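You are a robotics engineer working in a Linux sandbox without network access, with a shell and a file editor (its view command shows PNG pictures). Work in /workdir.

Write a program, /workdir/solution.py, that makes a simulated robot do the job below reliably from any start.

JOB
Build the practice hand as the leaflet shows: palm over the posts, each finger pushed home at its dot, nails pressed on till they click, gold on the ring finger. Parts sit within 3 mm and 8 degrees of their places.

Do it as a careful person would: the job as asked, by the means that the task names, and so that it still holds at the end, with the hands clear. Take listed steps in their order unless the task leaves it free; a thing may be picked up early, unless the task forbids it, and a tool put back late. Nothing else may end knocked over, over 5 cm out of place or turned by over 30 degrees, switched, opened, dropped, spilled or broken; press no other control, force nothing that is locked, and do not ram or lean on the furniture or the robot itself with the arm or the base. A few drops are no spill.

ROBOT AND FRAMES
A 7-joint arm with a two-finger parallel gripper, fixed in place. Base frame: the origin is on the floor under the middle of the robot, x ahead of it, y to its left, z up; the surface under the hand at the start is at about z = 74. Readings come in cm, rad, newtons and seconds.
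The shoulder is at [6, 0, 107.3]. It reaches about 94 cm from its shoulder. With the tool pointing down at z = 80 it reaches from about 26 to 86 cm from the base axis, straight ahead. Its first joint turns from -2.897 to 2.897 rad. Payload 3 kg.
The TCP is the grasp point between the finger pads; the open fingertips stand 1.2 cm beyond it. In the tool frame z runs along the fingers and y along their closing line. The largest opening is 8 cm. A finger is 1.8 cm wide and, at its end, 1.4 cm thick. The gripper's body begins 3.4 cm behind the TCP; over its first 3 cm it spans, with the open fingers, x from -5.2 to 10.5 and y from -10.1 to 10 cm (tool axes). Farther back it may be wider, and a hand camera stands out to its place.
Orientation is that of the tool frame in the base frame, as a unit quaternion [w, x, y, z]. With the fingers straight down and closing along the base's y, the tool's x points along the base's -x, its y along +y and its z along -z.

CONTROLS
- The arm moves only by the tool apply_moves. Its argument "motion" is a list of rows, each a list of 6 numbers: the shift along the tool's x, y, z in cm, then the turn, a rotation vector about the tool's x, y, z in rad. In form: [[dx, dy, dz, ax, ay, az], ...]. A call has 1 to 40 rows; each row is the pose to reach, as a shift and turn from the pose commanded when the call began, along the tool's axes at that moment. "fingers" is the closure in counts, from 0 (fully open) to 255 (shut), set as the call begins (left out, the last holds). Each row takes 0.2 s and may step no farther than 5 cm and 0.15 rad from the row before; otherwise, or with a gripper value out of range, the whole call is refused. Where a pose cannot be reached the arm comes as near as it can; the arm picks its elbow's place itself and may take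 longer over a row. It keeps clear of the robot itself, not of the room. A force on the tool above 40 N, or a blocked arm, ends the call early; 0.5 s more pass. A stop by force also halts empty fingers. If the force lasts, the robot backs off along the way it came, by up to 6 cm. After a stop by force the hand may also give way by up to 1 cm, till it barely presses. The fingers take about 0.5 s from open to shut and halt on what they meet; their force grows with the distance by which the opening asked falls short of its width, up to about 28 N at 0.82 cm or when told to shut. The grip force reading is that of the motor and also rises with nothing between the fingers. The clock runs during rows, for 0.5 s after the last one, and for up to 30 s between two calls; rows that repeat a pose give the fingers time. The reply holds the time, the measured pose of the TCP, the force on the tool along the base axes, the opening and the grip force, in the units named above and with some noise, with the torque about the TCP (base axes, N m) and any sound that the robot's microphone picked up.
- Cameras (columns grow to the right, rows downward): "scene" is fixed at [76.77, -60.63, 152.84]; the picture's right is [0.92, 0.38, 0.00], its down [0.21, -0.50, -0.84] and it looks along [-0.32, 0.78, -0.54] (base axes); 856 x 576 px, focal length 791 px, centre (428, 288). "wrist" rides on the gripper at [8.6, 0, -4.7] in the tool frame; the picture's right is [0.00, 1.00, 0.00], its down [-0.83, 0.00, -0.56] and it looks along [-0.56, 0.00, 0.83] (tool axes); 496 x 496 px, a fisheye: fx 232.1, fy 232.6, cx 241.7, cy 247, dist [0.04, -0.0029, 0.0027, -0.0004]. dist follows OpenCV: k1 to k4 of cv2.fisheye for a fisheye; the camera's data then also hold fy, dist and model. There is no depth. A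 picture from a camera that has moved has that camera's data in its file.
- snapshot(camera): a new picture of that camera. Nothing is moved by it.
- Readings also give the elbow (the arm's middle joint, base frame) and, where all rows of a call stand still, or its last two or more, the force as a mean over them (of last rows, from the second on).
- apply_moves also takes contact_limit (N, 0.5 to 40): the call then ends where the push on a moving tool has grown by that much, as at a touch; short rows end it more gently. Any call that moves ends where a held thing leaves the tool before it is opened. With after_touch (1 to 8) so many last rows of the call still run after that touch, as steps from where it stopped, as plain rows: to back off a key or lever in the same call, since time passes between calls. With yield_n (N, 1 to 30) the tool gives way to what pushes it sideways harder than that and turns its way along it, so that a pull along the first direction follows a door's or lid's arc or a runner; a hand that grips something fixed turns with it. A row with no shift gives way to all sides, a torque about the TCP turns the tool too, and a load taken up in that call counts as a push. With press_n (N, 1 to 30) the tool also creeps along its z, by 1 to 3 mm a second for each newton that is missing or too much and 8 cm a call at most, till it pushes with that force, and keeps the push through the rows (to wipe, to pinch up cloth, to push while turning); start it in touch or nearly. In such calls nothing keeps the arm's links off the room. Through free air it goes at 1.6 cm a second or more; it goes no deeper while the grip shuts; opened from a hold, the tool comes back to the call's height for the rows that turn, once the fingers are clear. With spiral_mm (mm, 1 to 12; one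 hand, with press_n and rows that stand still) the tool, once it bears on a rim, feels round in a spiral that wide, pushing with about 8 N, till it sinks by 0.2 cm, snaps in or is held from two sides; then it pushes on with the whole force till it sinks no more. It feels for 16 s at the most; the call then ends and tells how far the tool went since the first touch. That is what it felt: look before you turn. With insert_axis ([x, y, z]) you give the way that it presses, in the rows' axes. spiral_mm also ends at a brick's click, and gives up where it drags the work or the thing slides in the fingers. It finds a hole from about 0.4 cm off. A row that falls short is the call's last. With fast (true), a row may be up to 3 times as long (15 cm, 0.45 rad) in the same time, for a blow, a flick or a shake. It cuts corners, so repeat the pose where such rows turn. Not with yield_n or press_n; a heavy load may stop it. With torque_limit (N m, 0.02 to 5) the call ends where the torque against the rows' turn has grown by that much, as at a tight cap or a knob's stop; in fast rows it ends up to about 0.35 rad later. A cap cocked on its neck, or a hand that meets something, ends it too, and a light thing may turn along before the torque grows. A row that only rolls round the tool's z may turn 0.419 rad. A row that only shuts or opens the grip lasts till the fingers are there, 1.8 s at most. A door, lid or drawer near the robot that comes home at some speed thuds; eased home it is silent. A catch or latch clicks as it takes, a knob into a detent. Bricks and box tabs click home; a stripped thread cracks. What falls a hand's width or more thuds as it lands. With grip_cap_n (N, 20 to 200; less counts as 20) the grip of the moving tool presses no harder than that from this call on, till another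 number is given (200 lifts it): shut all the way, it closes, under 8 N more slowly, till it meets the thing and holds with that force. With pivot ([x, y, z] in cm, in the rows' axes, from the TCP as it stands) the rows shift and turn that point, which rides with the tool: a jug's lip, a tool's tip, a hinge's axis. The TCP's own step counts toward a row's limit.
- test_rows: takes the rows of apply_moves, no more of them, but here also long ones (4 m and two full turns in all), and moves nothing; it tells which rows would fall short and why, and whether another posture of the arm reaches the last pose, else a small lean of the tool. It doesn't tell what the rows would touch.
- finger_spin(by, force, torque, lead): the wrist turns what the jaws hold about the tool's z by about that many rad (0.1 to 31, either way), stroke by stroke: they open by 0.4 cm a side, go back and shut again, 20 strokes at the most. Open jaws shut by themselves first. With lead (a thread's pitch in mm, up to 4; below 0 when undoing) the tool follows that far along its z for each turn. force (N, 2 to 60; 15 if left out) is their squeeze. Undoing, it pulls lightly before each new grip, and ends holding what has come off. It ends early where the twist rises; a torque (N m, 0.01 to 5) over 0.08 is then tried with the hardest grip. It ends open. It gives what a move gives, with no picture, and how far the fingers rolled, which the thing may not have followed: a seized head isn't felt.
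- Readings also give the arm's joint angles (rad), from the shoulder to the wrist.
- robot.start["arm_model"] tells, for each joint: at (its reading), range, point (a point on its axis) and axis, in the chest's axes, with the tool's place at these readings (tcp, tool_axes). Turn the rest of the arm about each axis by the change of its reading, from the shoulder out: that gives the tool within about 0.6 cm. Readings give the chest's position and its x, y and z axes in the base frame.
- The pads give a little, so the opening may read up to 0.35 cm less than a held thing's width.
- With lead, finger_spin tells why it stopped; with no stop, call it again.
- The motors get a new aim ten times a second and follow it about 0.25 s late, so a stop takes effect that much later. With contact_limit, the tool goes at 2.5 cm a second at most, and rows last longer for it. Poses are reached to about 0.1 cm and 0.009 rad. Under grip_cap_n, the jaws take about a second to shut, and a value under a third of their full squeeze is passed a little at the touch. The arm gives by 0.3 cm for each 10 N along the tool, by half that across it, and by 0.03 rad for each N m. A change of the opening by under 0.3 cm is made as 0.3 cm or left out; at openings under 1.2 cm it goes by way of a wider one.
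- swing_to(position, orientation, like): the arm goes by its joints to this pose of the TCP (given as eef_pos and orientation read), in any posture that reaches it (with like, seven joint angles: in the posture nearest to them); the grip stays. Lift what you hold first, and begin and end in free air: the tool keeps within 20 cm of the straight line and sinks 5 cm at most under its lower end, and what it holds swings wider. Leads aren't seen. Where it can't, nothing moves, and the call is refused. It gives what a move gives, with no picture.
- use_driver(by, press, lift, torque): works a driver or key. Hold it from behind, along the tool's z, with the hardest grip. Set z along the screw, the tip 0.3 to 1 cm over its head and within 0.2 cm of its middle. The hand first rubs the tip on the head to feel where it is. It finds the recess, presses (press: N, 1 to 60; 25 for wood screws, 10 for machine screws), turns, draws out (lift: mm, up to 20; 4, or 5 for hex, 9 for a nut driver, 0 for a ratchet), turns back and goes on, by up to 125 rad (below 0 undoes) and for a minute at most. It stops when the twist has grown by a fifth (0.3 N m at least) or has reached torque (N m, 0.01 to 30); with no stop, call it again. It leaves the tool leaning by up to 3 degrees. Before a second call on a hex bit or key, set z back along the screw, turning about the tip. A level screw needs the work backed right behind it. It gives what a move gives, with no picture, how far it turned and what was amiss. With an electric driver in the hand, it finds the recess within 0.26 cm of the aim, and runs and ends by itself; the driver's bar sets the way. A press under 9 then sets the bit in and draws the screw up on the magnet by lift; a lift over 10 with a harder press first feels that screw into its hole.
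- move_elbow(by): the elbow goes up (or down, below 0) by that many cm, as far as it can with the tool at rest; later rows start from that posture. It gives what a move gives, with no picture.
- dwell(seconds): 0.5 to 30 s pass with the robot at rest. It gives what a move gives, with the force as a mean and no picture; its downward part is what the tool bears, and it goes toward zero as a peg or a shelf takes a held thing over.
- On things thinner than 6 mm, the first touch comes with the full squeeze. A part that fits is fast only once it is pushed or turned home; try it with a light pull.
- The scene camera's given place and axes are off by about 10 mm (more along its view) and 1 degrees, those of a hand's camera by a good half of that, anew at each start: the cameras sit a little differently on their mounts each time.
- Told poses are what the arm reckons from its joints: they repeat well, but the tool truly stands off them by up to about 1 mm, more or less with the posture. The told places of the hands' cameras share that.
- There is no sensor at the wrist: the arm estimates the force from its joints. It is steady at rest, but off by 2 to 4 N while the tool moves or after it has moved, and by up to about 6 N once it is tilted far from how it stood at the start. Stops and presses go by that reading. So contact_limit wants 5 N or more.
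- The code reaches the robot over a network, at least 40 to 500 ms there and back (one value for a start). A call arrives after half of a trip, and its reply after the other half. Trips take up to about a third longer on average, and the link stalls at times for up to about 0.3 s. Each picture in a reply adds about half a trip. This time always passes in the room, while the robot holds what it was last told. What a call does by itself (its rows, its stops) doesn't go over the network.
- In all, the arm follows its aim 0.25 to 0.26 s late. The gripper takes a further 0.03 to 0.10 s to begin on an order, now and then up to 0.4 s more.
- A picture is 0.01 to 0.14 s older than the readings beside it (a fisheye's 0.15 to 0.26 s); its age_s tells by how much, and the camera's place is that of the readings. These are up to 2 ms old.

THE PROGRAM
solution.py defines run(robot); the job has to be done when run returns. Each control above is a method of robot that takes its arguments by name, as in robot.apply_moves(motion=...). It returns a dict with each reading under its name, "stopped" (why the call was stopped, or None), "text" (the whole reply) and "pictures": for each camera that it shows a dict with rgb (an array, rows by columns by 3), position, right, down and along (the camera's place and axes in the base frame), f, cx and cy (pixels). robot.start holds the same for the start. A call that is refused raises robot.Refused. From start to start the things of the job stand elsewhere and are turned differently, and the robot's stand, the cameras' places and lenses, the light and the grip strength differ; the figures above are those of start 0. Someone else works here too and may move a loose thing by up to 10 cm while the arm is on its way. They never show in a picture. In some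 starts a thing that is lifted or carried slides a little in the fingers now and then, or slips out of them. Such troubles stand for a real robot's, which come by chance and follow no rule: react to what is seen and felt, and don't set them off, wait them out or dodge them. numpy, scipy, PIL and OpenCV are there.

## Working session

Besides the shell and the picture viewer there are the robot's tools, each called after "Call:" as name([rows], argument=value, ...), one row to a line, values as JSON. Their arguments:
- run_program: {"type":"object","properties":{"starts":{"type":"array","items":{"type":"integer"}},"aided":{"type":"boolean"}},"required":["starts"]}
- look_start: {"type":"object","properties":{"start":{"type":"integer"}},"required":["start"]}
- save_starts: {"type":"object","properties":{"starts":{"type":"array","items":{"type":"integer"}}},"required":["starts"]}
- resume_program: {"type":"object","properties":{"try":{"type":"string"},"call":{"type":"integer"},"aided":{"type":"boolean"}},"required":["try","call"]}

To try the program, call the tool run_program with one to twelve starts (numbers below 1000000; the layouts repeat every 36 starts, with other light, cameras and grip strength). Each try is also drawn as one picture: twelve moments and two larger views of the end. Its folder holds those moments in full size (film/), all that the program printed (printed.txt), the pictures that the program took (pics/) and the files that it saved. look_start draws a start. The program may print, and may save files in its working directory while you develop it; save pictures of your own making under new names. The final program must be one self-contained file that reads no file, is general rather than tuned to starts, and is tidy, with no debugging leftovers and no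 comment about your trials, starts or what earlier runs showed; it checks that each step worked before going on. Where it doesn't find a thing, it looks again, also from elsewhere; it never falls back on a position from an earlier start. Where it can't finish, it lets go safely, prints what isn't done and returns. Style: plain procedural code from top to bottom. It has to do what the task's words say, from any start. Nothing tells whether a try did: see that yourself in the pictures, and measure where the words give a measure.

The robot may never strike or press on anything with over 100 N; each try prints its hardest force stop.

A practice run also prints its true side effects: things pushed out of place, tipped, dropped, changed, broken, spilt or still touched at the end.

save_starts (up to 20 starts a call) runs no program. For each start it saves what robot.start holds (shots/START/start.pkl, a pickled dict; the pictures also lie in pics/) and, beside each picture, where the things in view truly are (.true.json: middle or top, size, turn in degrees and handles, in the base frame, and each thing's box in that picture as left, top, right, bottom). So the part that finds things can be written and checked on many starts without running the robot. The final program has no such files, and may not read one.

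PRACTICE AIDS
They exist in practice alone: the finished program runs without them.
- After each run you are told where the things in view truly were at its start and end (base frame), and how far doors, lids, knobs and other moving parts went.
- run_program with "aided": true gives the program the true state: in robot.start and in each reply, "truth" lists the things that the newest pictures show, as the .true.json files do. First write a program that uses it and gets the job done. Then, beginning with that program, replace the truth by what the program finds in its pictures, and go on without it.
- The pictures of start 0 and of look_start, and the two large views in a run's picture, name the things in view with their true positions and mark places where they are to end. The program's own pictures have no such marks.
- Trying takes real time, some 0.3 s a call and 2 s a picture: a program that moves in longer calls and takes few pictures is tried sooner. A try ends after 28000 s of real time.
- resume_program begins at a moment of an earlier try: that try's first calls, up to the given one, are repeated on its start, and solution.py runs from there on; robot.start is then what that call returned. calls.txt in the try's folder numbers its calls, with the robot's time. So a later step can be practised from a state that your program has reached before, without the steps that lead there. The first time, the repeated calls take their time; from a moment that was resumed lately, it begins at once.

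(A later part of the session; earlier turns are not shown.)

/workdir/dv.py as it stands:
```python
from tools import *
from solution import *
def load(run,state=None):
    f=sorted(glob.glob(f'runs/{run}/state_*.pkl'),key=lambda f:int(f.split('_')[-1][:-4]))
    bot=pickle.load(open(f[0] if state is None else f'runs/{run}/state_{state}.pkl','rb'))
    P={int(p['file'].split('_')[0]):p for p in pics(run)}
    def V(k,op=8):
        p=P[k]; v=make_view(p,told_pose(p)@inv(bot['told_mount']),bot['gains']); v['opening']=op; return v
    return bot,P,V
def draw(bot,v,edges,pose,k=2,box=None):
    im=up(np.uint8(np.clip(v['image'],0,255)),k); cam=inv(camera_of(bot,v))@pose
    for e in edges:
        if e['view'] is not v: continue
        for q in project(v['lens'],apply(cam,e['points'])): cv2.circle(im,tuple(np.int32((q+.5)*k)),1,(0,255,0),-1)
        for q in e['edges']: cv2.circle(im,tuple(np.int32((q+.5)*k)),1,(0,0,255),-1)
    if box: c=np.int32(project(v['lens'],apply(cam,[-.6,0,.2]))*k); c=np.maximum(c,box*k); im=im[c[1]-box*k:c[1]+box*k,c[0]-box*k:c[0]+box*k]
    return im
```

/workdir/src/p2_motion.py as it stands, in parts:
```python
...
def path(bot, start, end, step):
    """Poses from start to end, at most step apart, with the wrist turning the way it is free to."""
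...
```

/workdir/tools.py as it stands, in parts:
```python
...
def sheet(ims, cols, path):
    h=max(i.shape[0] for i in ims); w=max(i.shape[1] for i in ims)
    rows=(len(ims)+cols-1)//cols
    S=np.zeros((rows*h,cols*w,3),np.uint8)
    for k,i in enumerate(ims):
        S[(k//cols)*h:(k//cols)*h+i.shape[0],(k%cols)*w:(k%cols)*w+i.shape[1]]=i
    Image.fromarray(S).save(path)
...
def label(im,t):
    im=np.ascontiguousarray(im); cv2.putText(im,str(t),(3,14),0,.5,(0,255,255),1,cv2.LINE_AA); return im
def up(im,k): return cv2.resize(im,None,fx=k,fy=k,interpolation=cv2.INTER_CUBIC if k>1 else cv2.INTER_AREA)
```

Call:
run_program(starts=[24,27,29], aided=true)

```text
start 24: the program ran to its end; ended at 1525 s after 717 calls; force stops 0; side effects: none; picture: runs/013_start24/film.png
truly, at the start (base frame, cm): practice stand middle [42.1, 41.6, 76.2], turned -44.0 degrees; practice palm middle [59.1, 23.0, 75.9], turned -49.0 degrees; practice ring finger middle [14.8, 66.8, 75.4], turned -54.0 degrees; practice thumb middle [17.3, 63.0, 75.4], turned -61.0 degrees; practice middle finger middle [19.6, 59.5, 75.4], turned -57.0 degrees; practice little finger middle [21.9, 56.0, 75.4], turned -52.0 degrees; practice index finger middle [24.4, 52.2, 75.4], turned -59.0 degrees; practice nail middle [59.8, 10.4, 76.0], turned -49.0 degrees; practice nail middle [62.5, 12.8, 76.0], turned -49.0 degrees; practice nail middle [65.2, 15.1, 76.0], turned -49.0 degrees; practice nail middle [68.0, 17.5, 76.0], turned -49.0 degrees; practice nail middle [70.7, 19.9, 76.0], turned -49.0 degrees; finger board middle [19.6, 59.5, 74.3], turned -57.0 degrees; practice hand leaflet middle [57.3, 63.0, 87.3], turned -46.0 degrees
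truly, at the end (base frame, cm): practice stand middle [42.1, 41.6, 76.2], turned -44.0 degrees; practice palm middle [44.6, 44.0, 76.7], turned -44.0 degrees; practice ring finger middle [35.8, 38.7, 76.1], turned -48.0 degrees; practice thumb middle [17.3, 63.0, 75.4], turned -61.0 degrees; practice middle finger middle [37.6, 36.2, 76.1], turned -37.0 degrees; practice little finger middle [35.1, 42.3, 76.1], turned -67.0 degrees; practice index finger middle [24.4, 51.8, 75.4], turned 5.0 degrees; practice nail middle [59.8, 10.4, 76.0], turned -49.0 degrees; practice nail middle [62.5, 12.8, 76.0], turned -49.0 degrees; practice nail middle [65.2, 15.1, 76.0], turned -49.0 degrees; practice nail middle [68.0, 17.5, 76.0], turned -49.0 degrees; practice nail middle [70.7, 19.9, 76.0], turned -49.0 degrees; finger board middle [19.6, 59.5, 74.3], turned -57.0 degrees; practice hand leaflet middle [57.3, 63.0, 87.3], turned -46.0 degrees
 28.08 74.60 | -0.0)
   search index 0.0 (25.16 80.81 74.60 | -0.0)
   search index 0.0 (65.86 22.16 74.60 | -0.0)
   search index 0.0 (22.65 63.79 74.60 | -0.0)
   search index 0.19 (28.51 50.32 75.30 | -7.1)
   search index 0.0 (34.12 55.52 74.60 | -0.0)
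   search index 0.0 (47.61 14.75 74.60 | -0.0)
   search index 0.0 (15.92 45.28 74.60 | -0.0)
   search index 0.0 (30.43 25.74 74.60 | -0.0)
   search index 0.0 (74.66 5.36 74.60 | -0.0)
   search index 0.0 (5.58 69.13 74.60 | -0.0)
   search index 0.0 (79.90 28.08 74.60 | -0.0)
   search index 0.0 (25.16 80.81 74.60 | -0.0)
Trying again: the index is not to be found
   search index 0.0 (65.86 22.16 74.60 | -0.0)
   search index 0.0 (22.65 63.79 74.60 | -0.0)
   search index 0.22 (28.52 50.30 75.30 | -8.9)
   search index 0.0 (34.12 55.52 74.60 | -0.0)
   search index 0.0 (47.61 14.75 74.60 | -0.0)
   search index 0.0 (15.92 45.28 74.60 | -0.0)
   search index 0.0 (30.43 25.74 74.60 | -0.0)
   search index 0.0 (74.66 5.36 74.60 | -0.0)
   search index 0.0 (5.58 69.13 74.60 | -0.0)
   search index 0.0 (79.90 28.08 74.60 | -0.0)
   search index 0.0 (25.16 80.81 74.60 | -0.0)
   search index 0.0 (65.86 22.16 74.60 | -0.0)
   search index 0.0 (22.65 63.79 74.60 | -0.0)
   search index 0.2 (28.53 50.33 75.30 | -8.5)
   search index 0.0 (34.12 55.52 74.60 | -0.0)
   search index 0.0 (47.61 14.75 74.60 | -0.0)
   search index 0.0 (15.92 45.28 74.60 | -0.0)
   search index 0.0 (30.43 25.74 74.60 | -0.0)
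   search index 0.0 (74.66 5.36 74.60 | -0.0)
   search index 0.0 (5.58 69.13 74.60 | -0.0)
   search index 0.0 (79.90 28.08 74.60 | -0.0)
   search index 0.0 (25.16 80.81 74.60 | -0.0)
   search index 0.0 (65.86 22.16 74.60 | -0.0)
   search index 0.0 (22.65 63.79 74.60 | -0.0)
   search index 0.19 (28.51 50.35 75.30 | -7.9)
   search index 0.0 (34.12 55.52 74.60 | -0.0)
   search index 0.0 (47.61 14.75 74.60 | -0.0)
   search index 0.0 (15.92 45.28 74.60 | -0.0)
   search index 0.0 (30.43 25.74 74.60 | -0.0)
   search index 0.0 (74.66 5.36 74.60 | -0.0)
   search index 0.0 (5.58 69.13 74.60 | -0.0)
   search index 0.0 (79.90 28.08 74.60 | -0.0)
   search index 0.0 (25.16 80.81 74.60 | -0.0)
Trying again: the index is not to be found
Stopped because the index is not to be found. Not done: the index finger, the thumb finger, the nail of the thumb finger, the nail of the index finger, the nail of the middle finger, the nail of the ring finger, the nail of the little finger.
calls 717 pics 325 sim 1524.8 real 2401

start 27: the program ran to its end; ended at 731 s after 481 calls; force stops 0; side effects: none; picture: runs/013_start27/film.png
truly, at the start (base frame, cm): practice stand middle [54.5, 5.0, 76.2], turned -90.0 degrees; practice palm middle [62.9, -25.5, 75.9], turned 87.0 degrees; practice ring finger middle [57.8, 41.3, 75.4], turned -74.0 degrees; practice thumb middle [58.8, 36.9, 75.4], turned -81.0 degrees; practice middle finger middle [59.8, 32.8, 75.4], turned -77.0 degrees; practice little finger middle [60.7, 28.8, 75.4], turned -72.0 degrees; practice index finger middle [61.7, 24.3, 75.4], turned -79.0 degrees; practice nail middle [50.4, -34.5, 76.0], turned -89.0 degrees; practice nail middle [54.0, -34.4, 76.0], turned -89.0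 degrees; practice nail middle [57.6, -34.3, 76.0], turned -89.0 degrees; practice nail middle [61.2, -34.2, 76.0], turned -89.0 degrees; practice nail middle [64.8, -34.2, 76.0], turned -89.0 degrees; finger board middle [59.7, 32.8, 74.3], turned -77.0 degrees; practice hand leaflet middle [82.9, 13.3, 87.3], turned -93.0 degrees
truly, at the end (base frame, cm): practice stand middle [54.5, 5.0, 76.2], turned -90.0 degrees; practice palm middle [58.0, 5.0, 76.7], turned -90.0 degrees; practice ring finger middle [48.1, 7.8, 76.1], turned -95.0 degrees; practice thumb middle [54.8, -1.4, 76.1], turned -28.0 degrees; practice middle finger middle [47.5, 4.7, 76.1], turned -83.0 degrees; practice little finger middle [50.2, 10.7, 76.1], turned -114.0 degrees; practice index finger middle [48.9, 1.7, 76.1], turned -68.0 degrees; practice nail middle [53.6, -3.5, 76.6], turned -31.0 degrees; practice nail middle [46.0, 0.5, 76.6], turned -67.0 degrees; practice nail middle [43.7, 4.3, 76.6], turned -83.0 degrees; practice nail middle [44.7, 8.1, 76.6], turned -93.0 degrees; practice nail middle [47.8, 11.8, 76.6], turned -122.0 degrees; finger board middle [59.7, 32.8, 74.3], turned -77.0 degrees; practice hand leaflet middle [82.9, 13.3, 87.3], turned -93.0 degrees; palm board middle [58.0, -26.9, 75.0], turned -89.0 degrees
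.  1.7 0.6]
      feel [-0.03  0.01  1.17] [0.6 1.1 0.5]
      feel [-0.02  0.01  1.13] [1.3 0.3 3.1]
      feel [-0.01  0.01  1.12] [1.2 0.6 4.5]
      feel [0.02 0.01 1.02] [ 0.7 -0.2  6.1]
      feel [0.03 0.04 0.99] [ 0.4 -0.6  6.9]
      feel [0.05 0.05 0.95] [-1.   0.   9.8]
      feel [0.04 0.05 0.92] [ 0.   1.2 12.5]
      #424 {} [45.08, 8.09, 78.16] F [-3.4, -1.2, 18.6] w 0.0 None snap
      feel [0.02 0.03 0.93] [-1.6 -0.5 18.7]
   nail on gold nail 0.77 0.97 (0.07 0.01 -0.03 | 2.1)
===== the nail of the little finger 429 657.8
   hand 0.7 0.94 (62.70 6.30 75.33 | 0.2) err (-0.05 0.10 0.03 | 0.2)
   finger little 0.91 0.87 (-0.01 -0.03 0.05 | -0.7)
   inspect red nail 4 0.82 (65.32 -34.20 75.70 | 1.9)
   inspect red nail 4 0.88 (65.29 -34.09 75.70 | 3.4)
   loose fit 0.87 (65.26 -34.13 76.01 | 0.3 lean 1.9 0.2)
   inspected red nail 4 0.88 (65.26 -34.13 76.01 | 0.3) err (-0.14 -0.04 0.01 | -0.7)
   plan red nail 4 cost 0.0 turn 0 (-0.20 0.00 1.03 | -0.0) 0
   confirm red nail 4 1.0 (0.08 0.00 0.00 | 0.7)
   gripped red nail 4 1.21 (-0.03 0.06 -0.00 | -0.2 lean -0.2 -0.2)
   in hand red nail 4 0.57 (0.37 -0.00 -0.30 | 0.0 lean -0.0 -2.2)
   in hand red nail 4 0.67 (0.32 0.00 -0.29 | 0.0 lean -0.0 -0.6)
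   hole 0.0 (0.00 0.00 0.00 | -0.0)
      feel [0.06 0.01 0.73] [-1.3 -0.8  0.5]
      feel [0.06 0.01 0.63] [0.7 0.7 0.2]
      feel [0.04 0.03 0.53] [0.  0.6 0.7]
      feel [0.04 0.05 0.44] [ 1.6 -0.7  1.2]
      feel [0.04 0.02 0.32] [2.2 0.6 1.4]
      feel [0.04 0.03 0.22] [ 1.4  1.8 -0.1]
      feel [0.05 0.03 0.17] [-0.3  1.6  1.2]
      feel [ 0.02 -0.02  0.1 ] [-2.  -0.4  7.9]
   pin 0 0 (0.03 -0.01 0.10 | 0.3 lean 0.1 -0.1)
   nail on red nail 4 0.89 1.0 (0.05 -0.05 0.17 | -8.6)
      feel [0.   0.03 1.65] [-0.7  1.7 -0.4]
      feel [0.02 0.02 1.51] [ 1.4  2.1 -0.3]
      feel [0.01 0.04 1.45] [-0.1  0.9 -1.7]
      feel [0.   0.03 1.28] [-0.7 -0.9  1.2]
      feel [0.   0.05 1.21] [-0.8 -0.2  1.1]
      feel [0.   0.05 1.2 ] [-1.1 -0.4  2.9]
      feel [0.02 0.07 1.11] [-1.3 -0.8  4.2]
      feel [0.05 0.08 1.06] [-2.  -0.8  7.4]
      feel [0.03 0.09 1.05] [-0.3 -0.4  7.8]
      feel [0.05 0.06 1.02] [-1.8 -0.8 10.2]
      feel [0.05 0.06 0.98] [-0.4 -1.8 12.9]
      feel [0.06 0.07 0.96] [-0.9 -0.2 15.7]
      #475 {} [48.09, 11.67, 78.14] F [-3.4, -1.4, 21.1] w 0.0 None snap
      feel [0.02 0.08 0.99] [-2.8 -0.7 20.4]
   nail on red nail 4 0.87 0.99 (0.07 -0.02 0.06 | -8.5)
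The hand is built.
calls 481 pics 131 sim 731.2 real 1546

start 29: the program ran to its end; ended at 840 s after 567 calls; force stops 6, the hardest at 41 N; side effects: none; picture: runs/013_start29/film.png
truly, at the start (base frame, cm): practice stand middle [58.0, 48.9, 76.2], turned -38.0 degrees; practice palm middle [76.2, 31.9, 75.9], turned -49.0 degrees; practice ring finger middle [30.1, 75.4, 75.4], turned -54.0 degrees; practice thumb middle [32.6, 71.5, 75.4], turned -61.0 degrees; practice middle finger middle [34.9, 68.0, 75.4], turned -57.0 degrees; practice little finger middle [37.1, 64.5, 75.4], turned -52.0 degrees; practice index finger middle [39.6, 60.7, 75.4], turned -59.0 degrees; practice nail middle [76.9, 19.3, 76.0], turned -49.0 degrees; practice nail middle [79.6, 21.7, 76.0], turned -49.0 degrees; practice nail middle [82.3, 24.0, 76.0], turned -49.0 degrees; practice nail middle [85.0, 26.4, 76.0], turned -49.0 degrees; practice nail middle [87.8, 28.8, 76.0], turned -49.0 degrees
truly, at the end (base frame, cm): practice stand middle [53.3, 45.8, 76.2], turned -40.0 degrees; practice palm middle [55.6, 48.4, 76.7], turned -40.0 degrees; practice ring finger middle [47.0, 42.8, 76.1], turned -48.0 degrees; practice thumb middle [58.3, 41.8, 76.1], turned 20.0 degrees; practice middle finger middle [49.0, 40.2, 76.1], turned -33.0 degrees; practice little finger middle [46.1, 46.1, 76.1], turned -64.0 degrees; practice index finger middle [52.2, 39.3, 76.1], turned -18.0 degrees; practice nail middle [59.1, 39.5, 76.6], turned 18.0 degrees; practice nail middle [51.2, 36.3, 76.6], turned -18.0 degrees; practice nail middle [47.0, 36.9, 76.6], turned -34.0 degrees; practice nail middle [44.4, 40.5, 76.6], turned -50.0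 degrees; practice nail middle [87.8, 28.7, 76.0], turned -49.0 degrees; finger board middle [34.8, 68.0, 74.3], turned -57.0 degrees; palm board middle [78.0, 29.8, 75.0], turned -49.0 degrees; practice hand leaflet middle [80.5, 66.6, 87.3], turned -47.0 degrees
 [-0.01 -0.01  1.17] [-2.  -1.8  6.5]
      feel [-0.    0.    1.17] [-2.7 -2.6  8.8]
      feel [-0.    0.    1.16] [-3.4 -3.2 11. ]
      feel [-0.    0.02  1.16] [-4.2 -4.1 13.4]
      feel [-0.    0.02  1.16] [-4.8 -4.9 15.9]
      feel [-0.    0.03  1.15] [-5.5 -5.5 18.2]
      feel [-0.01  0.03  1.14] [-6.7 -6.8 23.1]
      feel [-0.01  0.04  1.14] [-7.2 -7.3 25. ]
      feel [-0.01  0.04  1.13] [-8.4 -8.5 27.2]
      #519 {} [44.71, 40.56, 78.25] F [-1.8, -2.9, 6.6] w 0.0 row 7: passed its limit at 40 N (the rea 
      feel [-0.04  0.07  1.18] [-2.2 -2.8  6.3]
   nail on gold nail 0.79 0.97 (0.15 0.05 0.13 | -3.2)
      feel [0.02 0.   1.55] [-1.  -0.8  0.5]
      feel [0.02 0.   1.46] [-0.2 -1.   0.6]
      feel [0.02 0.01 1.38] [-0.5 -1.   0.8]
      feel [0.02 0.   1.24] [-0.7 -0.9  1.4]
      feel [-0.    0.    1.22] [-1.1 -0.5  1.6]
      feel [-0.   0.   1.2] [-1.  -0.7  2.5]
      feel [-0.    0.    1.19] [-2.  -1.7  5.8]
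      feel [0.01 0.   1.19] [-2.7 -2.2  8. ]
      feel [0.01 0.   1.17] [-4.  -3.8 12.7]
      feel [0.01 0.01 1.17] [-4.8 -4.2 15.1]
      feel [0.01 0.02 1.13] [-5.4 -5.2 17.2]
      feel [0.01 0.02 1.12] [-6.1 -5.9 19.6]
      feel [0.01 0.03 1.12] [-6.7 -6.5 22. ]
      feel [0.01 0.03 1.11] [-7.7 -7.4 24.5]
      feel [0.01 0.04 1.11] [-8.1 -8.1 26.3]
      #542 {} [44.8, 40.55, 78.22] F [-1.7, -1.1, 6.9] w 0.03 row 8: passed its limit at 41 N (the rea 
      feel [0.05 0.06 1.15] [-3.4 -1.3  6.6]
   nail on gold nail 0.78 0.99 (0.14 0.12 0.13 | -3.7)
      feel [ 0.06 -0.01  1.59] [-0.2  0.4  0.8]
      feel [ 0.07 -0.01  1.51] [0.1 0.2 0.6]
      feel [ 0.06 -0.03  1.39] [0.7 0.9 0.7]
      feel [0.05 0.   1.29] [0.  0.7 2.5]
      feel [0.04 0.   1.22] [1.1 1.4 2.9]
      feel [0.04 0.   1.2 ] [1.  1.3 4.8]
      feel [0.04 0.   1.19] [0.1 0.5 7.7]
      feel [0.05 0.01 1.18] [-0.8 -0.4 10. ]
      feel [0.05 0.01 1.18] [-1.4 -1.2 12.2]
      feel [0.05 0.01 1.17] [-2.2 -2.  14.7]
      feel [0.05 0.02 1.17] [-2.9 -2.6 17. ]
      feel [0.07 0.01 1.13] [-3.5 -3.3 19.4]
      feel [0.07 0.01 1.13] [-4.3 -4.  21.7]
      feel [0.07 0.01 1.12] [-5.7 -5.6 26.2]
      feel [0.09 0.04 1.1 ] [-5.9 -6.1 27.7]
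      #565 {} [44.91, 40.49, 78.22] F [-1.1, -3.6, 6.9] w 0.0 row 8: passed its limit at 40 N (the rea 
      feel [0.16 0.   1.15] [-1.6 -2.2  7.9]
Stopped because the arm did not get where it was sent (None). Not done: the nail of the ring finger, the nail of the little finger.
calls 567 pics 129 sim 839.7 real 1918
```

```bash
cd /workdir; grep -v "feel\|search index 0.0\|^calib" runs/013_start24/printed.txt | sed -n '18,125p' | cut -c1-150
```

```text
   search thumb 0.9 (19.69 64.31 74.60 | 29.8)
===== the palm 30 47.4
   inspect palm 0.98 (62.04 26.98 74.63 | 40.2)
   inspect palm 0.98 (62.07 27.01 74.63 | 40.7)
   loose fit 0.95 (61.94 27.09 74.60 | 41.1 lean 0.3 -0.3)
   inspected palm 0.95 (61.94 27.09 74.59 | 41.1) err (0.08 0.02 -0.01 | 0.1)
   stand by palm 0.25 (-1.36 -0.15 0.00 | 5.2)
posts 0.67 0.78 (46.89 48.23 75.30 | 46.1) err (-0.00 -0.03 0.00 | 0.1)
   plan palm cost 0.0 turn 0 (-1.20 0.00 2.30 | -0.0) 0
   confirm palm 0.87 (-0.05 0.03 0.00 | -0.0)
   gripped palm 5.18 (0.03 -0.03 -0.00 | 0.1 lean 0.1 -0.2)
      #45 {} [59.62, 28.18, 81.57] F [0.1, -0.5, -0.4] w 0.0 row 4: the held thing left the tool; the 
Trying again: the arm did not get where it was sent (stopped in row 4: the held thing left the tool; the commanded pose is now the measured one)
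   inspect palm 0.97 (62.40 27.01 74.60 | 39.1)
   inspect palm 0.98 (62.40 27.06 74.60 | 39.7)
   loose fit 0.97 (62.28 27.13 74.56 | 40.1 lean 0.3 -0.1)
   inspected palm 0.97 (62.28 27.12 74.55 | 40.1) err (0.04 0.02 -0.05 | 0.1)
   stand by palm 0.29 (-1.67 -0.28 0.00 | -0.6)
posts 0.77 0.73 (46.93 48.24 75.30 | 46.1) err (0.03 -0.05 0.00 | 0.1)
   plan palm cost 0.0 turn 0 (-1.20 0.00 2.30 | -0.0) 0
   confirm palm 0.86 (-0.03 0.06 0.00 | 0.0)
   gripped palm 5.18 (-0.03 0.01 0.02 | 0.1 lean -0.1 -0.1)
   in hand palm 0.83 (-0.00 -0.00 -0.03 | 0.0 lean 0.4 0.0)
   set down palm (0.06 -0.00 -0.05 | -0.0 lean 0.2 -0.2)
   inspect palm 0.98 (47.08 48.22 75.30 | 45.4)
   inspect palm 0.98 (47.06 48.26 75.30 | 45.7)
   loose fit 0.96 (46.95 48.30 75.32 | 46.0 lean 0.1 -0.2)
   inspected palm 0.96 (46.95 48.30 75.32 | 46.0) err (-0.02 0.10 0.02 | 0.0)
   stand by palm 0.68 (0.12 0.21 0.00 | -0.9)
===== the ring finger 73 114.6
   inspect ring 0.92 (18.01 69.08 74.60 | 36.4)
   inspect ring 0.5 (17.87 69.19 74.60 | 37.1)
   loose fit 0.98 (17.88 69.02 74.78 | 36.4 lean 0.0 -0.4)
   inspected ring 0.98 (17.87 69.02 74.77 | 36.4) err (0.01 -0.01 0.17 | 0.4)
   plan ring cost 0.0 turn 0 (-4.08 0.00 1.55 | -0.0) 0
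   confirm ring 0.76 (-0.19 0.09 0.00 | 0.5)
   gripped ring 1.49 (-0.05 -0.02 -0.01 | 0.2 lean 0.0 -0.1)
      #84 {'contact_limit': 5} [33.06, 36.97, 76.98] F [0.2, -3.2, 2.8] w 1.49 row 9: changed by as much as was asked;  
      #85 {'contact_limit': 5} [33.04, 36.93, 76.95] F [0.4, -3.3, 2.6] w 1.49 row 5: changed by as much as was asked;  
   set down ring (-0.01 -0.02 0.08 | -0.1 lean 0.1 -0.0)
   hand 0.74 0.87 (47.01 48.32 75.29 | 46.1) err (0.03 0.06 -0.01 | 0.1)
   finger ring 0.98 1.0 (-3.10 0.01 0.07 | -0.1)
   confirm ring 1.0 (-0.05 0.01 0.00 | 0.1)
   gripped ring 1.46 (-0.05 0.04 0.03 | 0.3 lean -0.0 0.1)
      #97 {'contact_limit': 6} [33.89, 37.59, 76.73] F [-1.1, -2.6, 0.0] w 1.46 row 22: changed by as much as was asked; 
   pushed ring 0.16 (-0.01 -0.03 0.02 | -0.4 lean 0.0 0.1) [-1.1, -2.6, 0.0]
   hand 0.76 0.81 (46.96 48.30 75.33 | 46.2) err (-0.01 0.09 0.03 | 0.2)
   finger ring 0.98 0.96 (0.02 -0.03 0.01 | -0.6)
===== the middle finger 103 165.1
   inspect middle 0.85 (23.17 61.78 74.60 | 33.4)
   inspect middle 0.84 (23.11 61.84 74.60 | 34.0)
   loose fit 1.0 (23.08 61.72 74.68 | 33.3 lean 0.0 -0.6)
   inspected middle 1.0 (23.07 61.72 74.64 | 33.3) err (-0.02 -0.02 0.04 | 0.3)
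   plan middle cost 0.0 turn 0 (-4.43 0.00 1.55 | -0.0) 0
   confirm middle 1.0 (-0.02 0.02 0.00 | 0.2)
   gripped middle 1.51 (0.03 0.02 -0.01 | 0.0 lean -0.1 -0.1)
      #114 {'contact_limit': 5} [35.58, 33.48, 76.87] F [-0.5, -1.6, 1.5] w 1.51 row 9: changed by as much as was asked;  
   set down middle (-0.02 -0.03 -0.02 | 0.1 lean -0.2 -0.1)
   hand 0.93 0.92 (46.94 48.29 75.32 | 46.3) err (-0.04 0.09 0.02 | 0.3)
   finger middle 0.98 1.0 (-3.00 0.01 0.04 | -0.0)
   confirm middle 1.0 (-0.03 0.02 0.00 | 0.2)
   gripped middle 1.49 (0.03 0.02 0.01 | -0.0 lean -0.1 -0.2)
   pushed middle 0.13 (0.02 0.02 0.03 | 0.1 lean 0.1 -0.1) [-2.1, -3.5, 1.8]
   hand 0.86 0.76 (46.97 48.31 75.30 | 46.5) err (0.00 0.09 -0.00 | 0.5)
   finger middle 0.98 1.0 (0.01 0.03 0.03 | -0.3)
===== the little finger 132 213.2
   inspect little 0.86 (24.30 57.89 74.60 | 38.4)
   inspect little 0.84 (24.15 57.98 74.60 | 40.3)
   loose fit 0.99 (24.19 57.86 74.72 | 38.4 lean -0.0 -0.2)
   inspected little 0.97 (24.19 57.86 74.71 | 38.4) err (-0.04 0.06 0.11 | 0.4)
   plan little cost 0.0 turn 0 (-3.28 0.00 1.55 | -0.0) 0
   confirm little 0.94 (-0.08 -0.03 0.00 | -0.2)
   gripped little 1.39 (-0.06 -0.05 -0.04 | 0.3 lean -0.2 -0.1)
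      #143 {'contact_limit': 5} [32.07, 41.03, 76.92] F [1.0, -1.3, 3.5] w 1.39 row 9: changed by as much as was asked;  
   set down little (0.01 0.07 0.03 | -0.0 lean -0.2 0.2)
   hand 0.64 0.85 (47.07 48.28 75.24 | 46.0) err (0.05 -0.00 -0.06 | 0.0)
   finger little 0.96 0.92 (-3.02 0.01 0.06 | 0.2)
   confirm little 1.0 (0.04 -0.01 0.00 | -0.1)
   gripped little 1.34 (-0.03 0.01 -0.01 | 0.1 lean -0.1 -0.1)
      #155 {'contact_limit': 6} [33.77, 41.77, 76.76] F [-0.9, -2.4, 1.3] w 1.37 row 22: changed by as much as was asked; 
   pushed little 0.14 (0.01 0.05 0.07 | 0.1 lean 0.1 -0.1) [-0.9, -2.4, 1.3]
   hand 0.83 0.8 (46.98 48.33 75.31 | 46.4) err (0.01 0.10 0.01 | 0.4)
   finger little 0.9 0.92 (0.00 0.03 0.02 | -0.6)
===== the index finger 161 260.5
   inspect index 0.88 (27.52 54.09 74.60 | 30.8)
   inspect index 0.92 (27.43 54.13 74.60 | 32.8)
   loose fit 0.86 (27.41 54.03 74.60 | 31.2 lean 0.0 0.1)
   inspected index 0.85 (27.41 54.03 74.61 | 31.2) err (-0.02 0.02 0.01 | 0.2)
   plan index cost 0.0 turn 0 (-3.84 0.00 1.55 | -0.0) 0
   confirm index 1.0 (0.00 -0.00 0.00 | 0.2)
   gripped index 1.51 (-0.04 -0.01 0.00 | -0.2 lean -0.0 0.1)
      #170 {} [25.24, 50.67, 81.66] F [-0.7, -2.3, 1.1] w 0.0 row 4: the held thing left the tool; the 
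Trying again: the arm did not get where it was sent (stopped in row 4: the held thing left the tool; the commanded pose is now the measured one)
   inspect index 0.0 (28.39 52.79 74.60 | 33.7 lean 0.4 0.0)
   search index 0.21 (44.39 38.53 74.60 | -1.3)
   search index 0.2 (28.52 50.32 75.30 | -8.8)
   search index 0.1 (27.52 50.87 74.60 | -8.4)
   search index 0.28 (44.39 38.52 74.60 | -1.4)
   search index 0.19 (28.57 50.36 75.30 | -6.7)
   search index 0.2 (44.39 38.56 74.60 | -0.9)
   search index 0.21 (28.56 50.34 75.30 | -8.2)
Trying again: the index is not to be found
   search index 0.18 (28.57 50.33 75.30 | -7.4)
   search index 0.21 (28.56 50.35 75.30 | -8.2)
   search index 0.12 (27.51 50.88 74.60 | -7.8)
   search index 0.19 (28.56 50.33 75.30 | -7.1)
Trying again: the index is not to be found
   search index 0.2 (28.53 50.34 75.30 | -8.3)
```

```bash
cd /workdir && cat >> dv.py <<'E'
def bycall(run):
    calls=[int(l.split()[0]) for l in open(f'runs/{run}/calls.txt') if 'snapshot' in l and l[0].isdigit()]
    files=sorted(int(os.path.basename(f).split('_')[0]) for f in glob.glob(f'runs/{run}/pics/*.png'))
    files=[f for f in files if f>0]
    return dict(zip(calls,files))
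E
python3 - <<'E'
from dv import *
bot,P,V=load('013_start24'); C=bycall('013_start24'); ks=[c for c in C if c>160][:10]; print(ks)
sheet([label(up(P[C[k]]['rgb'],0.8),k) for k in ks[1:7]],3,'tmp/a.png')
E
```

```text
[161, 163, 165, 167, 174, 176, 178, 180, 182, 184]
```

View /workdir/tmp/a.png

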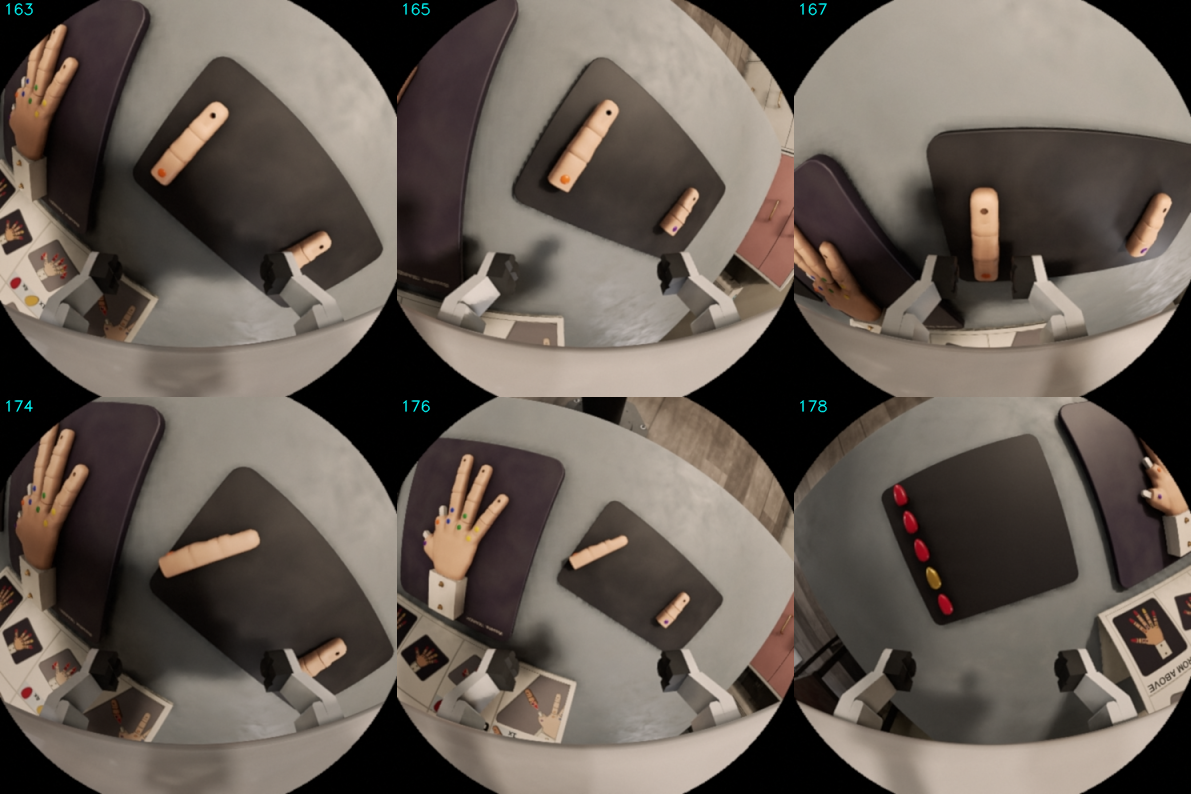

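```bash
cd /workdir && grep -v "feel\|search\|^calib\|inspect \|loose\|confirm\|hole 0" runs/013_start29/printed.txt | cut -c1-130 | awk 'NR<32 || /nail/ || /pin/ || /#/ || /Trying/ || /=====/' | head -110
```

```text
stand 0.49 (-23.17 79.98 75.30 | 134.6) err (-25.48 83.10 0.00 | 82.6)
stand 0.54 (-27.46 79.62 75.30 | 130.4) err (-28.41 86.26 -0.00 | 78.4)
stand 0.78 (58.06 48.49 75.30 | 50.9) err (-0.28 -0.30 0.00 | -1.1)
stand 0.9 (58.11 48.72 75.30 | 50.8) err (-0.08 -0.20 0.00 | -1.2)
   inspected palm 0.64 (79.05 35.97 75.12 | 39.9 lean -0.2 -2.7) err (0.07 0.00 0.52 | -1.1 lean -0.2 -2.7)
mount [-0.227 -0.667  0.567 -0.007  0.008 -0.007] rms [0.53 0.28 0.2  0.19 0.17 0.29 0.18 0.14]
===== the palm 34 55.2
   inspected palm 0.87 (78.99 35.93 74.54 | 41.2) err (-0.00 0.02 -0.06 | 0.2)
   stand by palm 0.0 (0.00 0.00 0.00 | -0.0)
posts 0.0 0.07 (62.57 55.76 75.30 | 53.6) err (5.72 -2.40 0.00 | 3.6)
stand 0.9 (52.69 45.32 75.30 | 49.7) err (-0.62 0.14 0.00 | -0.3)
stand 0.91 (52.79 45.35 75.30 | 49.3) err (-0.53 0.09 0.00 | -0.7)
posts 0.83 0.58 (57.47 52.70 75.30 | 50.0) err (0.01 0.05 0.00 | -0.0)
   plan palm cost 0.9 turn 0 (-1.20 0.00 2.30 | -0.0 lean 0.0 -9.0) 0
   gripped palm 5.18 (-0.03 0.08 -0.03 | -0.2 lean 0.0 0.1)
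   in hand palm 0.5 (-0.02 -0.00 -0.04 | 0.2 lean 0.6 -0.1)
   set down palm (0.04 0.01 -0.09 | -0.0 lean 0.0 0.1)
   inspected palm 0.89 (57.42 52.69 75.15 | 50.0) err (-0.01 0.14 -0.15 | 0.0)
   stand by palm 0.7 (-0.03 0.20 0.00 | -0.2)
===== the ring finger 70 112.7
   inspected ring 1.0 (33.19 77.57 74.65 | 35.7) err (-0.01 -0.06 0.05 | -0.3)
   plan ring cost 0.6 turn 0 (-4.21 0.00 1.63 | -0.0 lean 0.0 -6.0) 0
   gripped ring 1.46 (-0.01 0.00 0.00 | -0.2)
      #81 {'contact_limit': 5} [44.19, 40.27, 76.82] F [1.2, -0.7, 1.7] w 1.46 row 9: changed by as much as was asked;  
   set down ring (-0.02 -0.01 0.04 | -0.1 lean -0.1 0.1)
   hand 0.61 0.98 (57.45 52.69 75.16 | 50.0) err (0.01 0.12 -0.14 | -0.0)
   finger ring 0.98 0.99 (-3.12 -0.01 0.07 | -0.2)
   gripped ring 1.46 (0.01 -0.00 -0.02 | -0.1)
   pushed ring 0.04 (0.11 -0.03 0.05 | -0.0) [-2.8, -2.9, 0.1]
   hand 0.79 0.9 (57.50 52.69 75.18 | 50.0) err (-0.04 0.01 -0.12 | -0.0)
   finger ring 0.98 0.88 (0.02 -0.02 0.11 | 0.1)
===== the middle finger 99 165.4
      #110 {'contact_limit': 5} [47.12, 37.23, 76.65] F [0.6, -1.4, 3.4] w 1.52 row 9: changed by as much as was asked;  
      #122 {'contact_limit': 6} [47.55, 37.87, 76.71] F [0.3, -1.2, 1.1] w 1.49 row 22: changed by as much as was asked; 
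===== the little finger 128 214.4
===== the index finger 157 261.1
===== the thumb finger 186 310.3
      #197 {'contact_limit': 5} [59.13, 38.56, 76.84] F [-0.2, -1.4, 1.8] w 1.71 row 8: changed by as much as was asked;  
      #198 {'contact_limit': 5} [59.15, 38.56, 76.84] F [0.6, -1.9, 1.5] w 1.71 row 4: changed by as much as was asked;  
===== the nail of the thumb finger 216 361.1
   inspected red nail 1 0.98 (77.34 19.70 75.98 | 41.9) err (-0.01 0.01 -0.02 | 0.9)
   plan red nail 1 cost 0.0 turn 0 (-0.20 0.00 1.03 | -0.0) 0
   gripped red nail 1 1.24 (0.05 0.03 0.05 | 0.1 lean -0.0 -0.3)
   in hand red nail 1 0.65 (0.03 0.00 -0.11 | -0.0 lean -0.0 2.8)
   in hand red nail 1 0.78 (0.01 0.00 -0.04 | 0.0 lean 0.0 1.5)
   pin 0 0 (0.01 -0.04 0.20 | -0.3 lean -0.1 -0.1)
   nail on red nail 1 0.86 0.92 (-0.00 -0.03 0.23 | -0.1)
      #262 {} [58.87, 39.99, 78.17] F [-3.5, -5.1, 17.8] w 0.0 None snap
   nail on red nail 1 0.87 0.87 (0.02 -0.10 0.13 | -0.1)
===== the nail of the index finger 267 431.3
   inspected red nail 2 0.97 (80.06 21.98 76.05 | 41.7) err (-0.07 -0.08 0.05 | 0.7)
   plan red nail 2 cost 0.0 turn 0 (-0.20 0.00 1.03 | -0.0) 0
   gripped red nail 2 1.24 (-0.04 -0.01 0.00 | -0.1)
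   in hand red nail 2 0.67 (-0.00 -0.00 -0.13 | 0.0 lean -0.0 2.3)
   in hand red nail 2 0.7 (-0.03 0.00 -0.08 | 0.0 lean 0.0 1.5)
   pin 0 0 (-0.04 -0.02 0.27 | 0.2 lean 0.0 -0.3)
   nail on red nail 2 0.89 0.89 (0.01 -0.01 0.36 | 0.5)
      #311 {} [51.35, 36.71, 78.13] F [-2.7, -4.4, 17.7] w 0.0 None snap
   nail on red nail 2 0.88 0.86 (0.03 -0.04 0.24 | 0.7)
===== the nail of the middle finger 316 499.2
   inspected red nail 3 0.99 (82.85 24.41 75.93 | 40.1) err (0.01 0.03 -0.07 | 1.1)
   plan red nail 3 cost 1.2 turn 0 (-0.24 0.00 1.13 | -0.0 lean 0.0 -12.0) 0
   gripped red nail 3 1.24 (0.05 -0.00 -0.02 | -0.2 lean 0.2 -0.0)
   in hand red nail 3 0.76 (-0.24 0.00 0.04 | -0.0 lean -0.0 2.7)
   in hand red nail 3 0.63 (-0.24 -0.00 0.08 | -0.0 lean -0.0 1.9)
   pin 0 0 (0.04 0.04 0.08 | 0.0 lean -0.2 0.1)
   nail on red nail 3 0.88 0.89 (-0.08 0.05 0.26 | 0.1)
      #361 {} [47.27, 37.26, 78.2] F [-2.9, -3.8, 18.7] w 0.0 None snap
   nail on red nail 3 0.89 0.95 (0.06 0.04 0.11 | -0.5)
===== the nail of the ring finger 366 567.5
   inspected gold nail 0.93 (85.47 26.83 76.12 | 40.5) err (-0.04 0.09 0.12 | 0.5)
   plan gold nail cost 5.0 turn -5 (-0.28 0.00 1.17 | 180.0 lean 0.0 24.0) 0
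Trying again: the arm did not get where it was sent (None)
   inspected gold nail 0.86 (85.48 26.70 76.09 | 40.5) err (-0.11 -0.02 0.09 | 0.5)
   plan gold nail cost 5.0 turn 0 (-0.25 0.00 1.14 | -0.0 lean 0.0 -15.0) 0
   gripped gold nail 1.24 (0.02 0.01 -0.03 | 0.2 lean -0.1 -0.1)
   in hand gold nail 1.0 (0.25 0.00 -0.18 | -0.0 lean 0.0 1.5)
   in hand gold nail 0.89 (0.00 0.00 -0.19 | 0.0 lean 0.0 4.9)
   pin 0 0 (-0.02 -0.04 0.13 | -0.1 lean 0.1 -0.0)
   nail on gold nail 0.8 0.98 (-0.01 -0.00 0.24 | -1.3)
      #425 {} [44.8, 40.5, 78.11] F [-6.3, -6.5, 27.5] w 0.0 None snap
Trying again: the arm did not get where it was sent (None)
   nail on gold nail 0.79 0.91 (0.06 -0.01 0.21 | -1.4)
      #450 {} [44.78, 40.6, 78.33] F [0.5, -0.5, 1.5] w 0.0 row 9: passed its limit at 41 N (the rea 
   nail on gold nail 0.81 0.98 (0.12 -0.01 0.10 | -2.7)
      #473 {} [44.78, 40.46, 78.19] F [-1.6, -4.7, 9.4] w 0.03 row 8: passed its limit at 41 N (the rea 
   nail on gold nail 0.78 0.98 (0.13 0.03 0.09 | -3.3)
      #496 {} [44.82, 40.58, 78.25] F [-1.2, -2.6, 4.9] w 0.03 row 8: passed its limit at 40 N (the rea 
   nail on gold nail 0.79 0.99 (0.14 0.03 0.14 | -3.2)
      #519 {} [44.71, 40.56, 78.25] F [-1.8, -2.9, 6.6] w 0.0 row 7: passed its limit at 40 N (the rea 
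   nail on gold nail 0.79 0.97 (0.15 0.05 0.13 | -3.2)
      #542 {} [44.8, 40.55, 78.22] F [-1.7, -1.1, 6.9] w 0.03 row 8: passed its limit at 41 N (the rea 
   nail on gold nail 0.78 0.99 (0.14 0.12 0.13 | -3.7)
      #565 {} [44.91, 40.49, 78.22] F [-1.1, -3.6, 6.9] w 0.0 row 8: passed its limit at 40 N (the rea 
Stopped because the arm did not get where it was sent (None). Not done: the nail of the ring finger, the nail of the little finger
```

```bash
cd /workdir && grep -v "feel\|search\|^calib\|inspect \|loose\|confirm" runs/013_start27/printed.txt | cut -c1-120 | awk '/palm/ || /nail/ || /pin/ || /snap/ || /Trying/ || /=====/' | head -90
```

```text
   inspected palm 0.75 (57.75 -27.36 74.58 | 176.7 lean 2.4 -0.3) err (0.29 0.93 -0.02 | -0.3 lean 2.4 -0.3)
===== the palm 30 47.8
   inspected palm 0.93 (58.04 -26.49 74.51 | 176.9) err (0.05 0.04 -0.09 | -0.1)
   stand by palm 0.0 (-0.00 0.00 0.00 | -0.0)
   plan palm cost 5.3 turn 0 (-1.20 0.00 2.30 | 180.0 lean 0.0 3.0) 0
   gripped palm 5.17 (-0.05 0.05 -0.02 | -0.0 lean -0.3 0.1)
   in hand palm 0.83 (0.01 -0.02 -0.00 | -0.4 lean 0.1 0.4)
   set down palm (0.03 0.05 -0.01 | -0.1 lean 0.1 0.2)
   inspected palm 0.97 (62.62 6.28 75.28 | 0.1) err (-0.03 0.08 -0.02 | 0.1)
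   stand by palm 0.71 (1.30 0.13 0.00 | 0.1)
Trying again: the posts are not to be found
   inspected palm 0.98 (62.63 6.30 75.29 | -0.0) err (-0.02 0.10 -0.01 | -0.0)
   stand by palm 0.71 (1.14 0.02 0.00 | -0.5)
===== the ring finger 81 130.8
===== the middle finger 110 181.5
===== the little finger 139 229.7
===== the index finger 168 276.9
===== the thumb finger 198 327.3
===== the nail of the thumb finger 227 376.5
   inspected red nail 1 1.0 (50.92 -34.45 76.01 | 1.0) err (-0.08 0.04 0.01 | 0.0)
   plan red nail 1 cost 0.0 turn 0 (-0.20 0.00 1.03 | -0.0) 0
   gripped red nail 1 1.21 (0.07 0.02 -0.06 | 0.1)
   in hand red nail 1 0.6 (0.25 0.00 -0.21 | 0.0 lean 0.0 -0.9)
   in hand red nail 1 0.69 (0.16 0.00 -0.06 | -0.0 lean 0.0 -2.8)
   pin 0 0 (0.05 -0.09 0.14 | -0.6 lean -0.1 0.1)
   nail on red nail 1 0.88 0.99 (0.04 -0.01 0.17 | -0.7)
      #275 {} [53.82, -3.17, 78.14] F [-6.5, 1.2, 24.8] w 0.0 None snap
   nail on red nail 1 0.86 0.96 (0.00 -0.15 0.07 | -0.6)
===== the nail of the index finger 280 450.4
   inspected red nail 2 0.98 (54.50 -34.36 76.02 | 1.0) err (-0.10 0.04 0.02 | 0.0)
   plan red nail 2 cost 0.0 turn 0 (-0.20 0.00 1.03 | -0.0) 0
   gripped red nail 2 1.21 (-0.10 -0.04 -0.00 | -0.2 lean -0.1 0.1)
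   in hand red nail 2 0.53 (0.46 0.00 -0.31 | -0.0 lean 0.0 -2.5)
   in hand red nail 2 0.53 (0.47 0.00 -0.31 | 0.0 lean 0.0 -2.4)
   pin 0 0 (-0.16 0.04 0.13 | 0.1 lean -0.1 0.0)
   nail on red nail 2 0.89 0.97 (-0.06 0.06 0.16 | -0.3)
      #324 {} [46.48, 0.58, 78.18] F [-3.4, 0.0, 15.6] w 0.0 None snap
   nail on red nail 2 0.88 0.96 (0.03 0.08 0.04 | -0.2)
===== the nail of the middle finger 329 518.9
   inspected red nail 3 1.0 (58.09 -34.31 76.06 | 0.6) err (-0.11 -0.02 0.06 | -0.4)
   plan red nail 3 cost 0.0 turn 0 (-0.20 0.00 1.03 | -0.0) 0
   gripped red nail 3 1.21 (0.01 0.06 0.02 | 0.1)
   in hand red nail 3 0.59 (0.29 -0.00 -0.24 | 0.0 lean -0.0 -1.4)
   in hand red nail 3 0.62 (0.23 0.00 -0.24 | -0.0 lean 0.0 0.4)
   pin 0 0 (-0.07 -0.04 0.15 | 0.3 lean 0.0 0.1)
   nail on red nail 3 0.89 0.96 (-0.06 0.01 0.16 | 0.1)
      #374 {} [44.16, 4.31, 78.06] F [-3.9, 1.2, 17.6] w 0.0 None snap
   nail on red nail 3 0.89 0.97 (0.10 -0.01 -0.00 | 0.1)
===== the nail of the ring finger 379 588.1
   inspected gold nail 0.99 (61.71 -34.14 76.21 | 1.1 lean 6.8 1.2) err (-0.09 0.05 0.21 | 0.1 lean 6.8 1.2)
   plan gold nail cost 0.0 turn 0 (-0.20 0.00 1.03 | -0.0) 0
   gripped gold nail 1.21 (0.06 -0.03 0.02 | 0.2 lean -0.4 -0.1)
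   in hand gold nail 0.87 (-0.08 0.00 -0.10 | 0.0 lean 0.0 0.7)
   in hand gold nail 1.0 (-0.15 0.00 -0.05 | 0.0 lean 0.0 2.0)
   pin 0 0 (0.07 0.07 0.13 | -0.2 lean 0.1 0.1)
   nail on gold nail 0.79 0.96 (0.06 -0.02 0.06 | 2.5)
      #424 {} [45.08, 8.09, 78.16] F [-3.4, -1.2, 18.6] w 0.0 None snap
   nail on gold nail 0.77 0.97 (0.07 0.01 -0.03 | 2.1)
===== the nail of the little finger 429 657.8
   inspected red nail 4 0.88 (65.26 -34.13 76.01 | 0.3) err (-0.14 -0.04 0.01 | -0.7)
   plan red nail 4 cost 0.0 turn 0 (-0.20 0.00 1.03 | -0.0) 0
   gripped red nail 4 1.21 (-0.03 0.06 -0.00 | -0.2 lean -0.2 -0.2)
   in hand red nail 4 0.57 (0.37 -0.00 -0.30 | 0.0 lean -0.0 -2.2)
   in hand red nail 4 0.67 (0.32 0.00 -0.29 | 0.0 lean -0.0 -0.6)
   pin 0 0 (0.03 -0.01 0.10 | 0.3 lean 0.1 -0.1)
   nail on red nail 4 0.89 1.0 (0.05 -0.05 0.17 | -8.6)
      #475 {} [48.09, 11.67, 78.14] F [-3.4, -1.4, 21.1] w 0.0 None snap
   nail on red nail 4 0.87 0.99 (0.07 -0.02 0.06 | -8.5)
```

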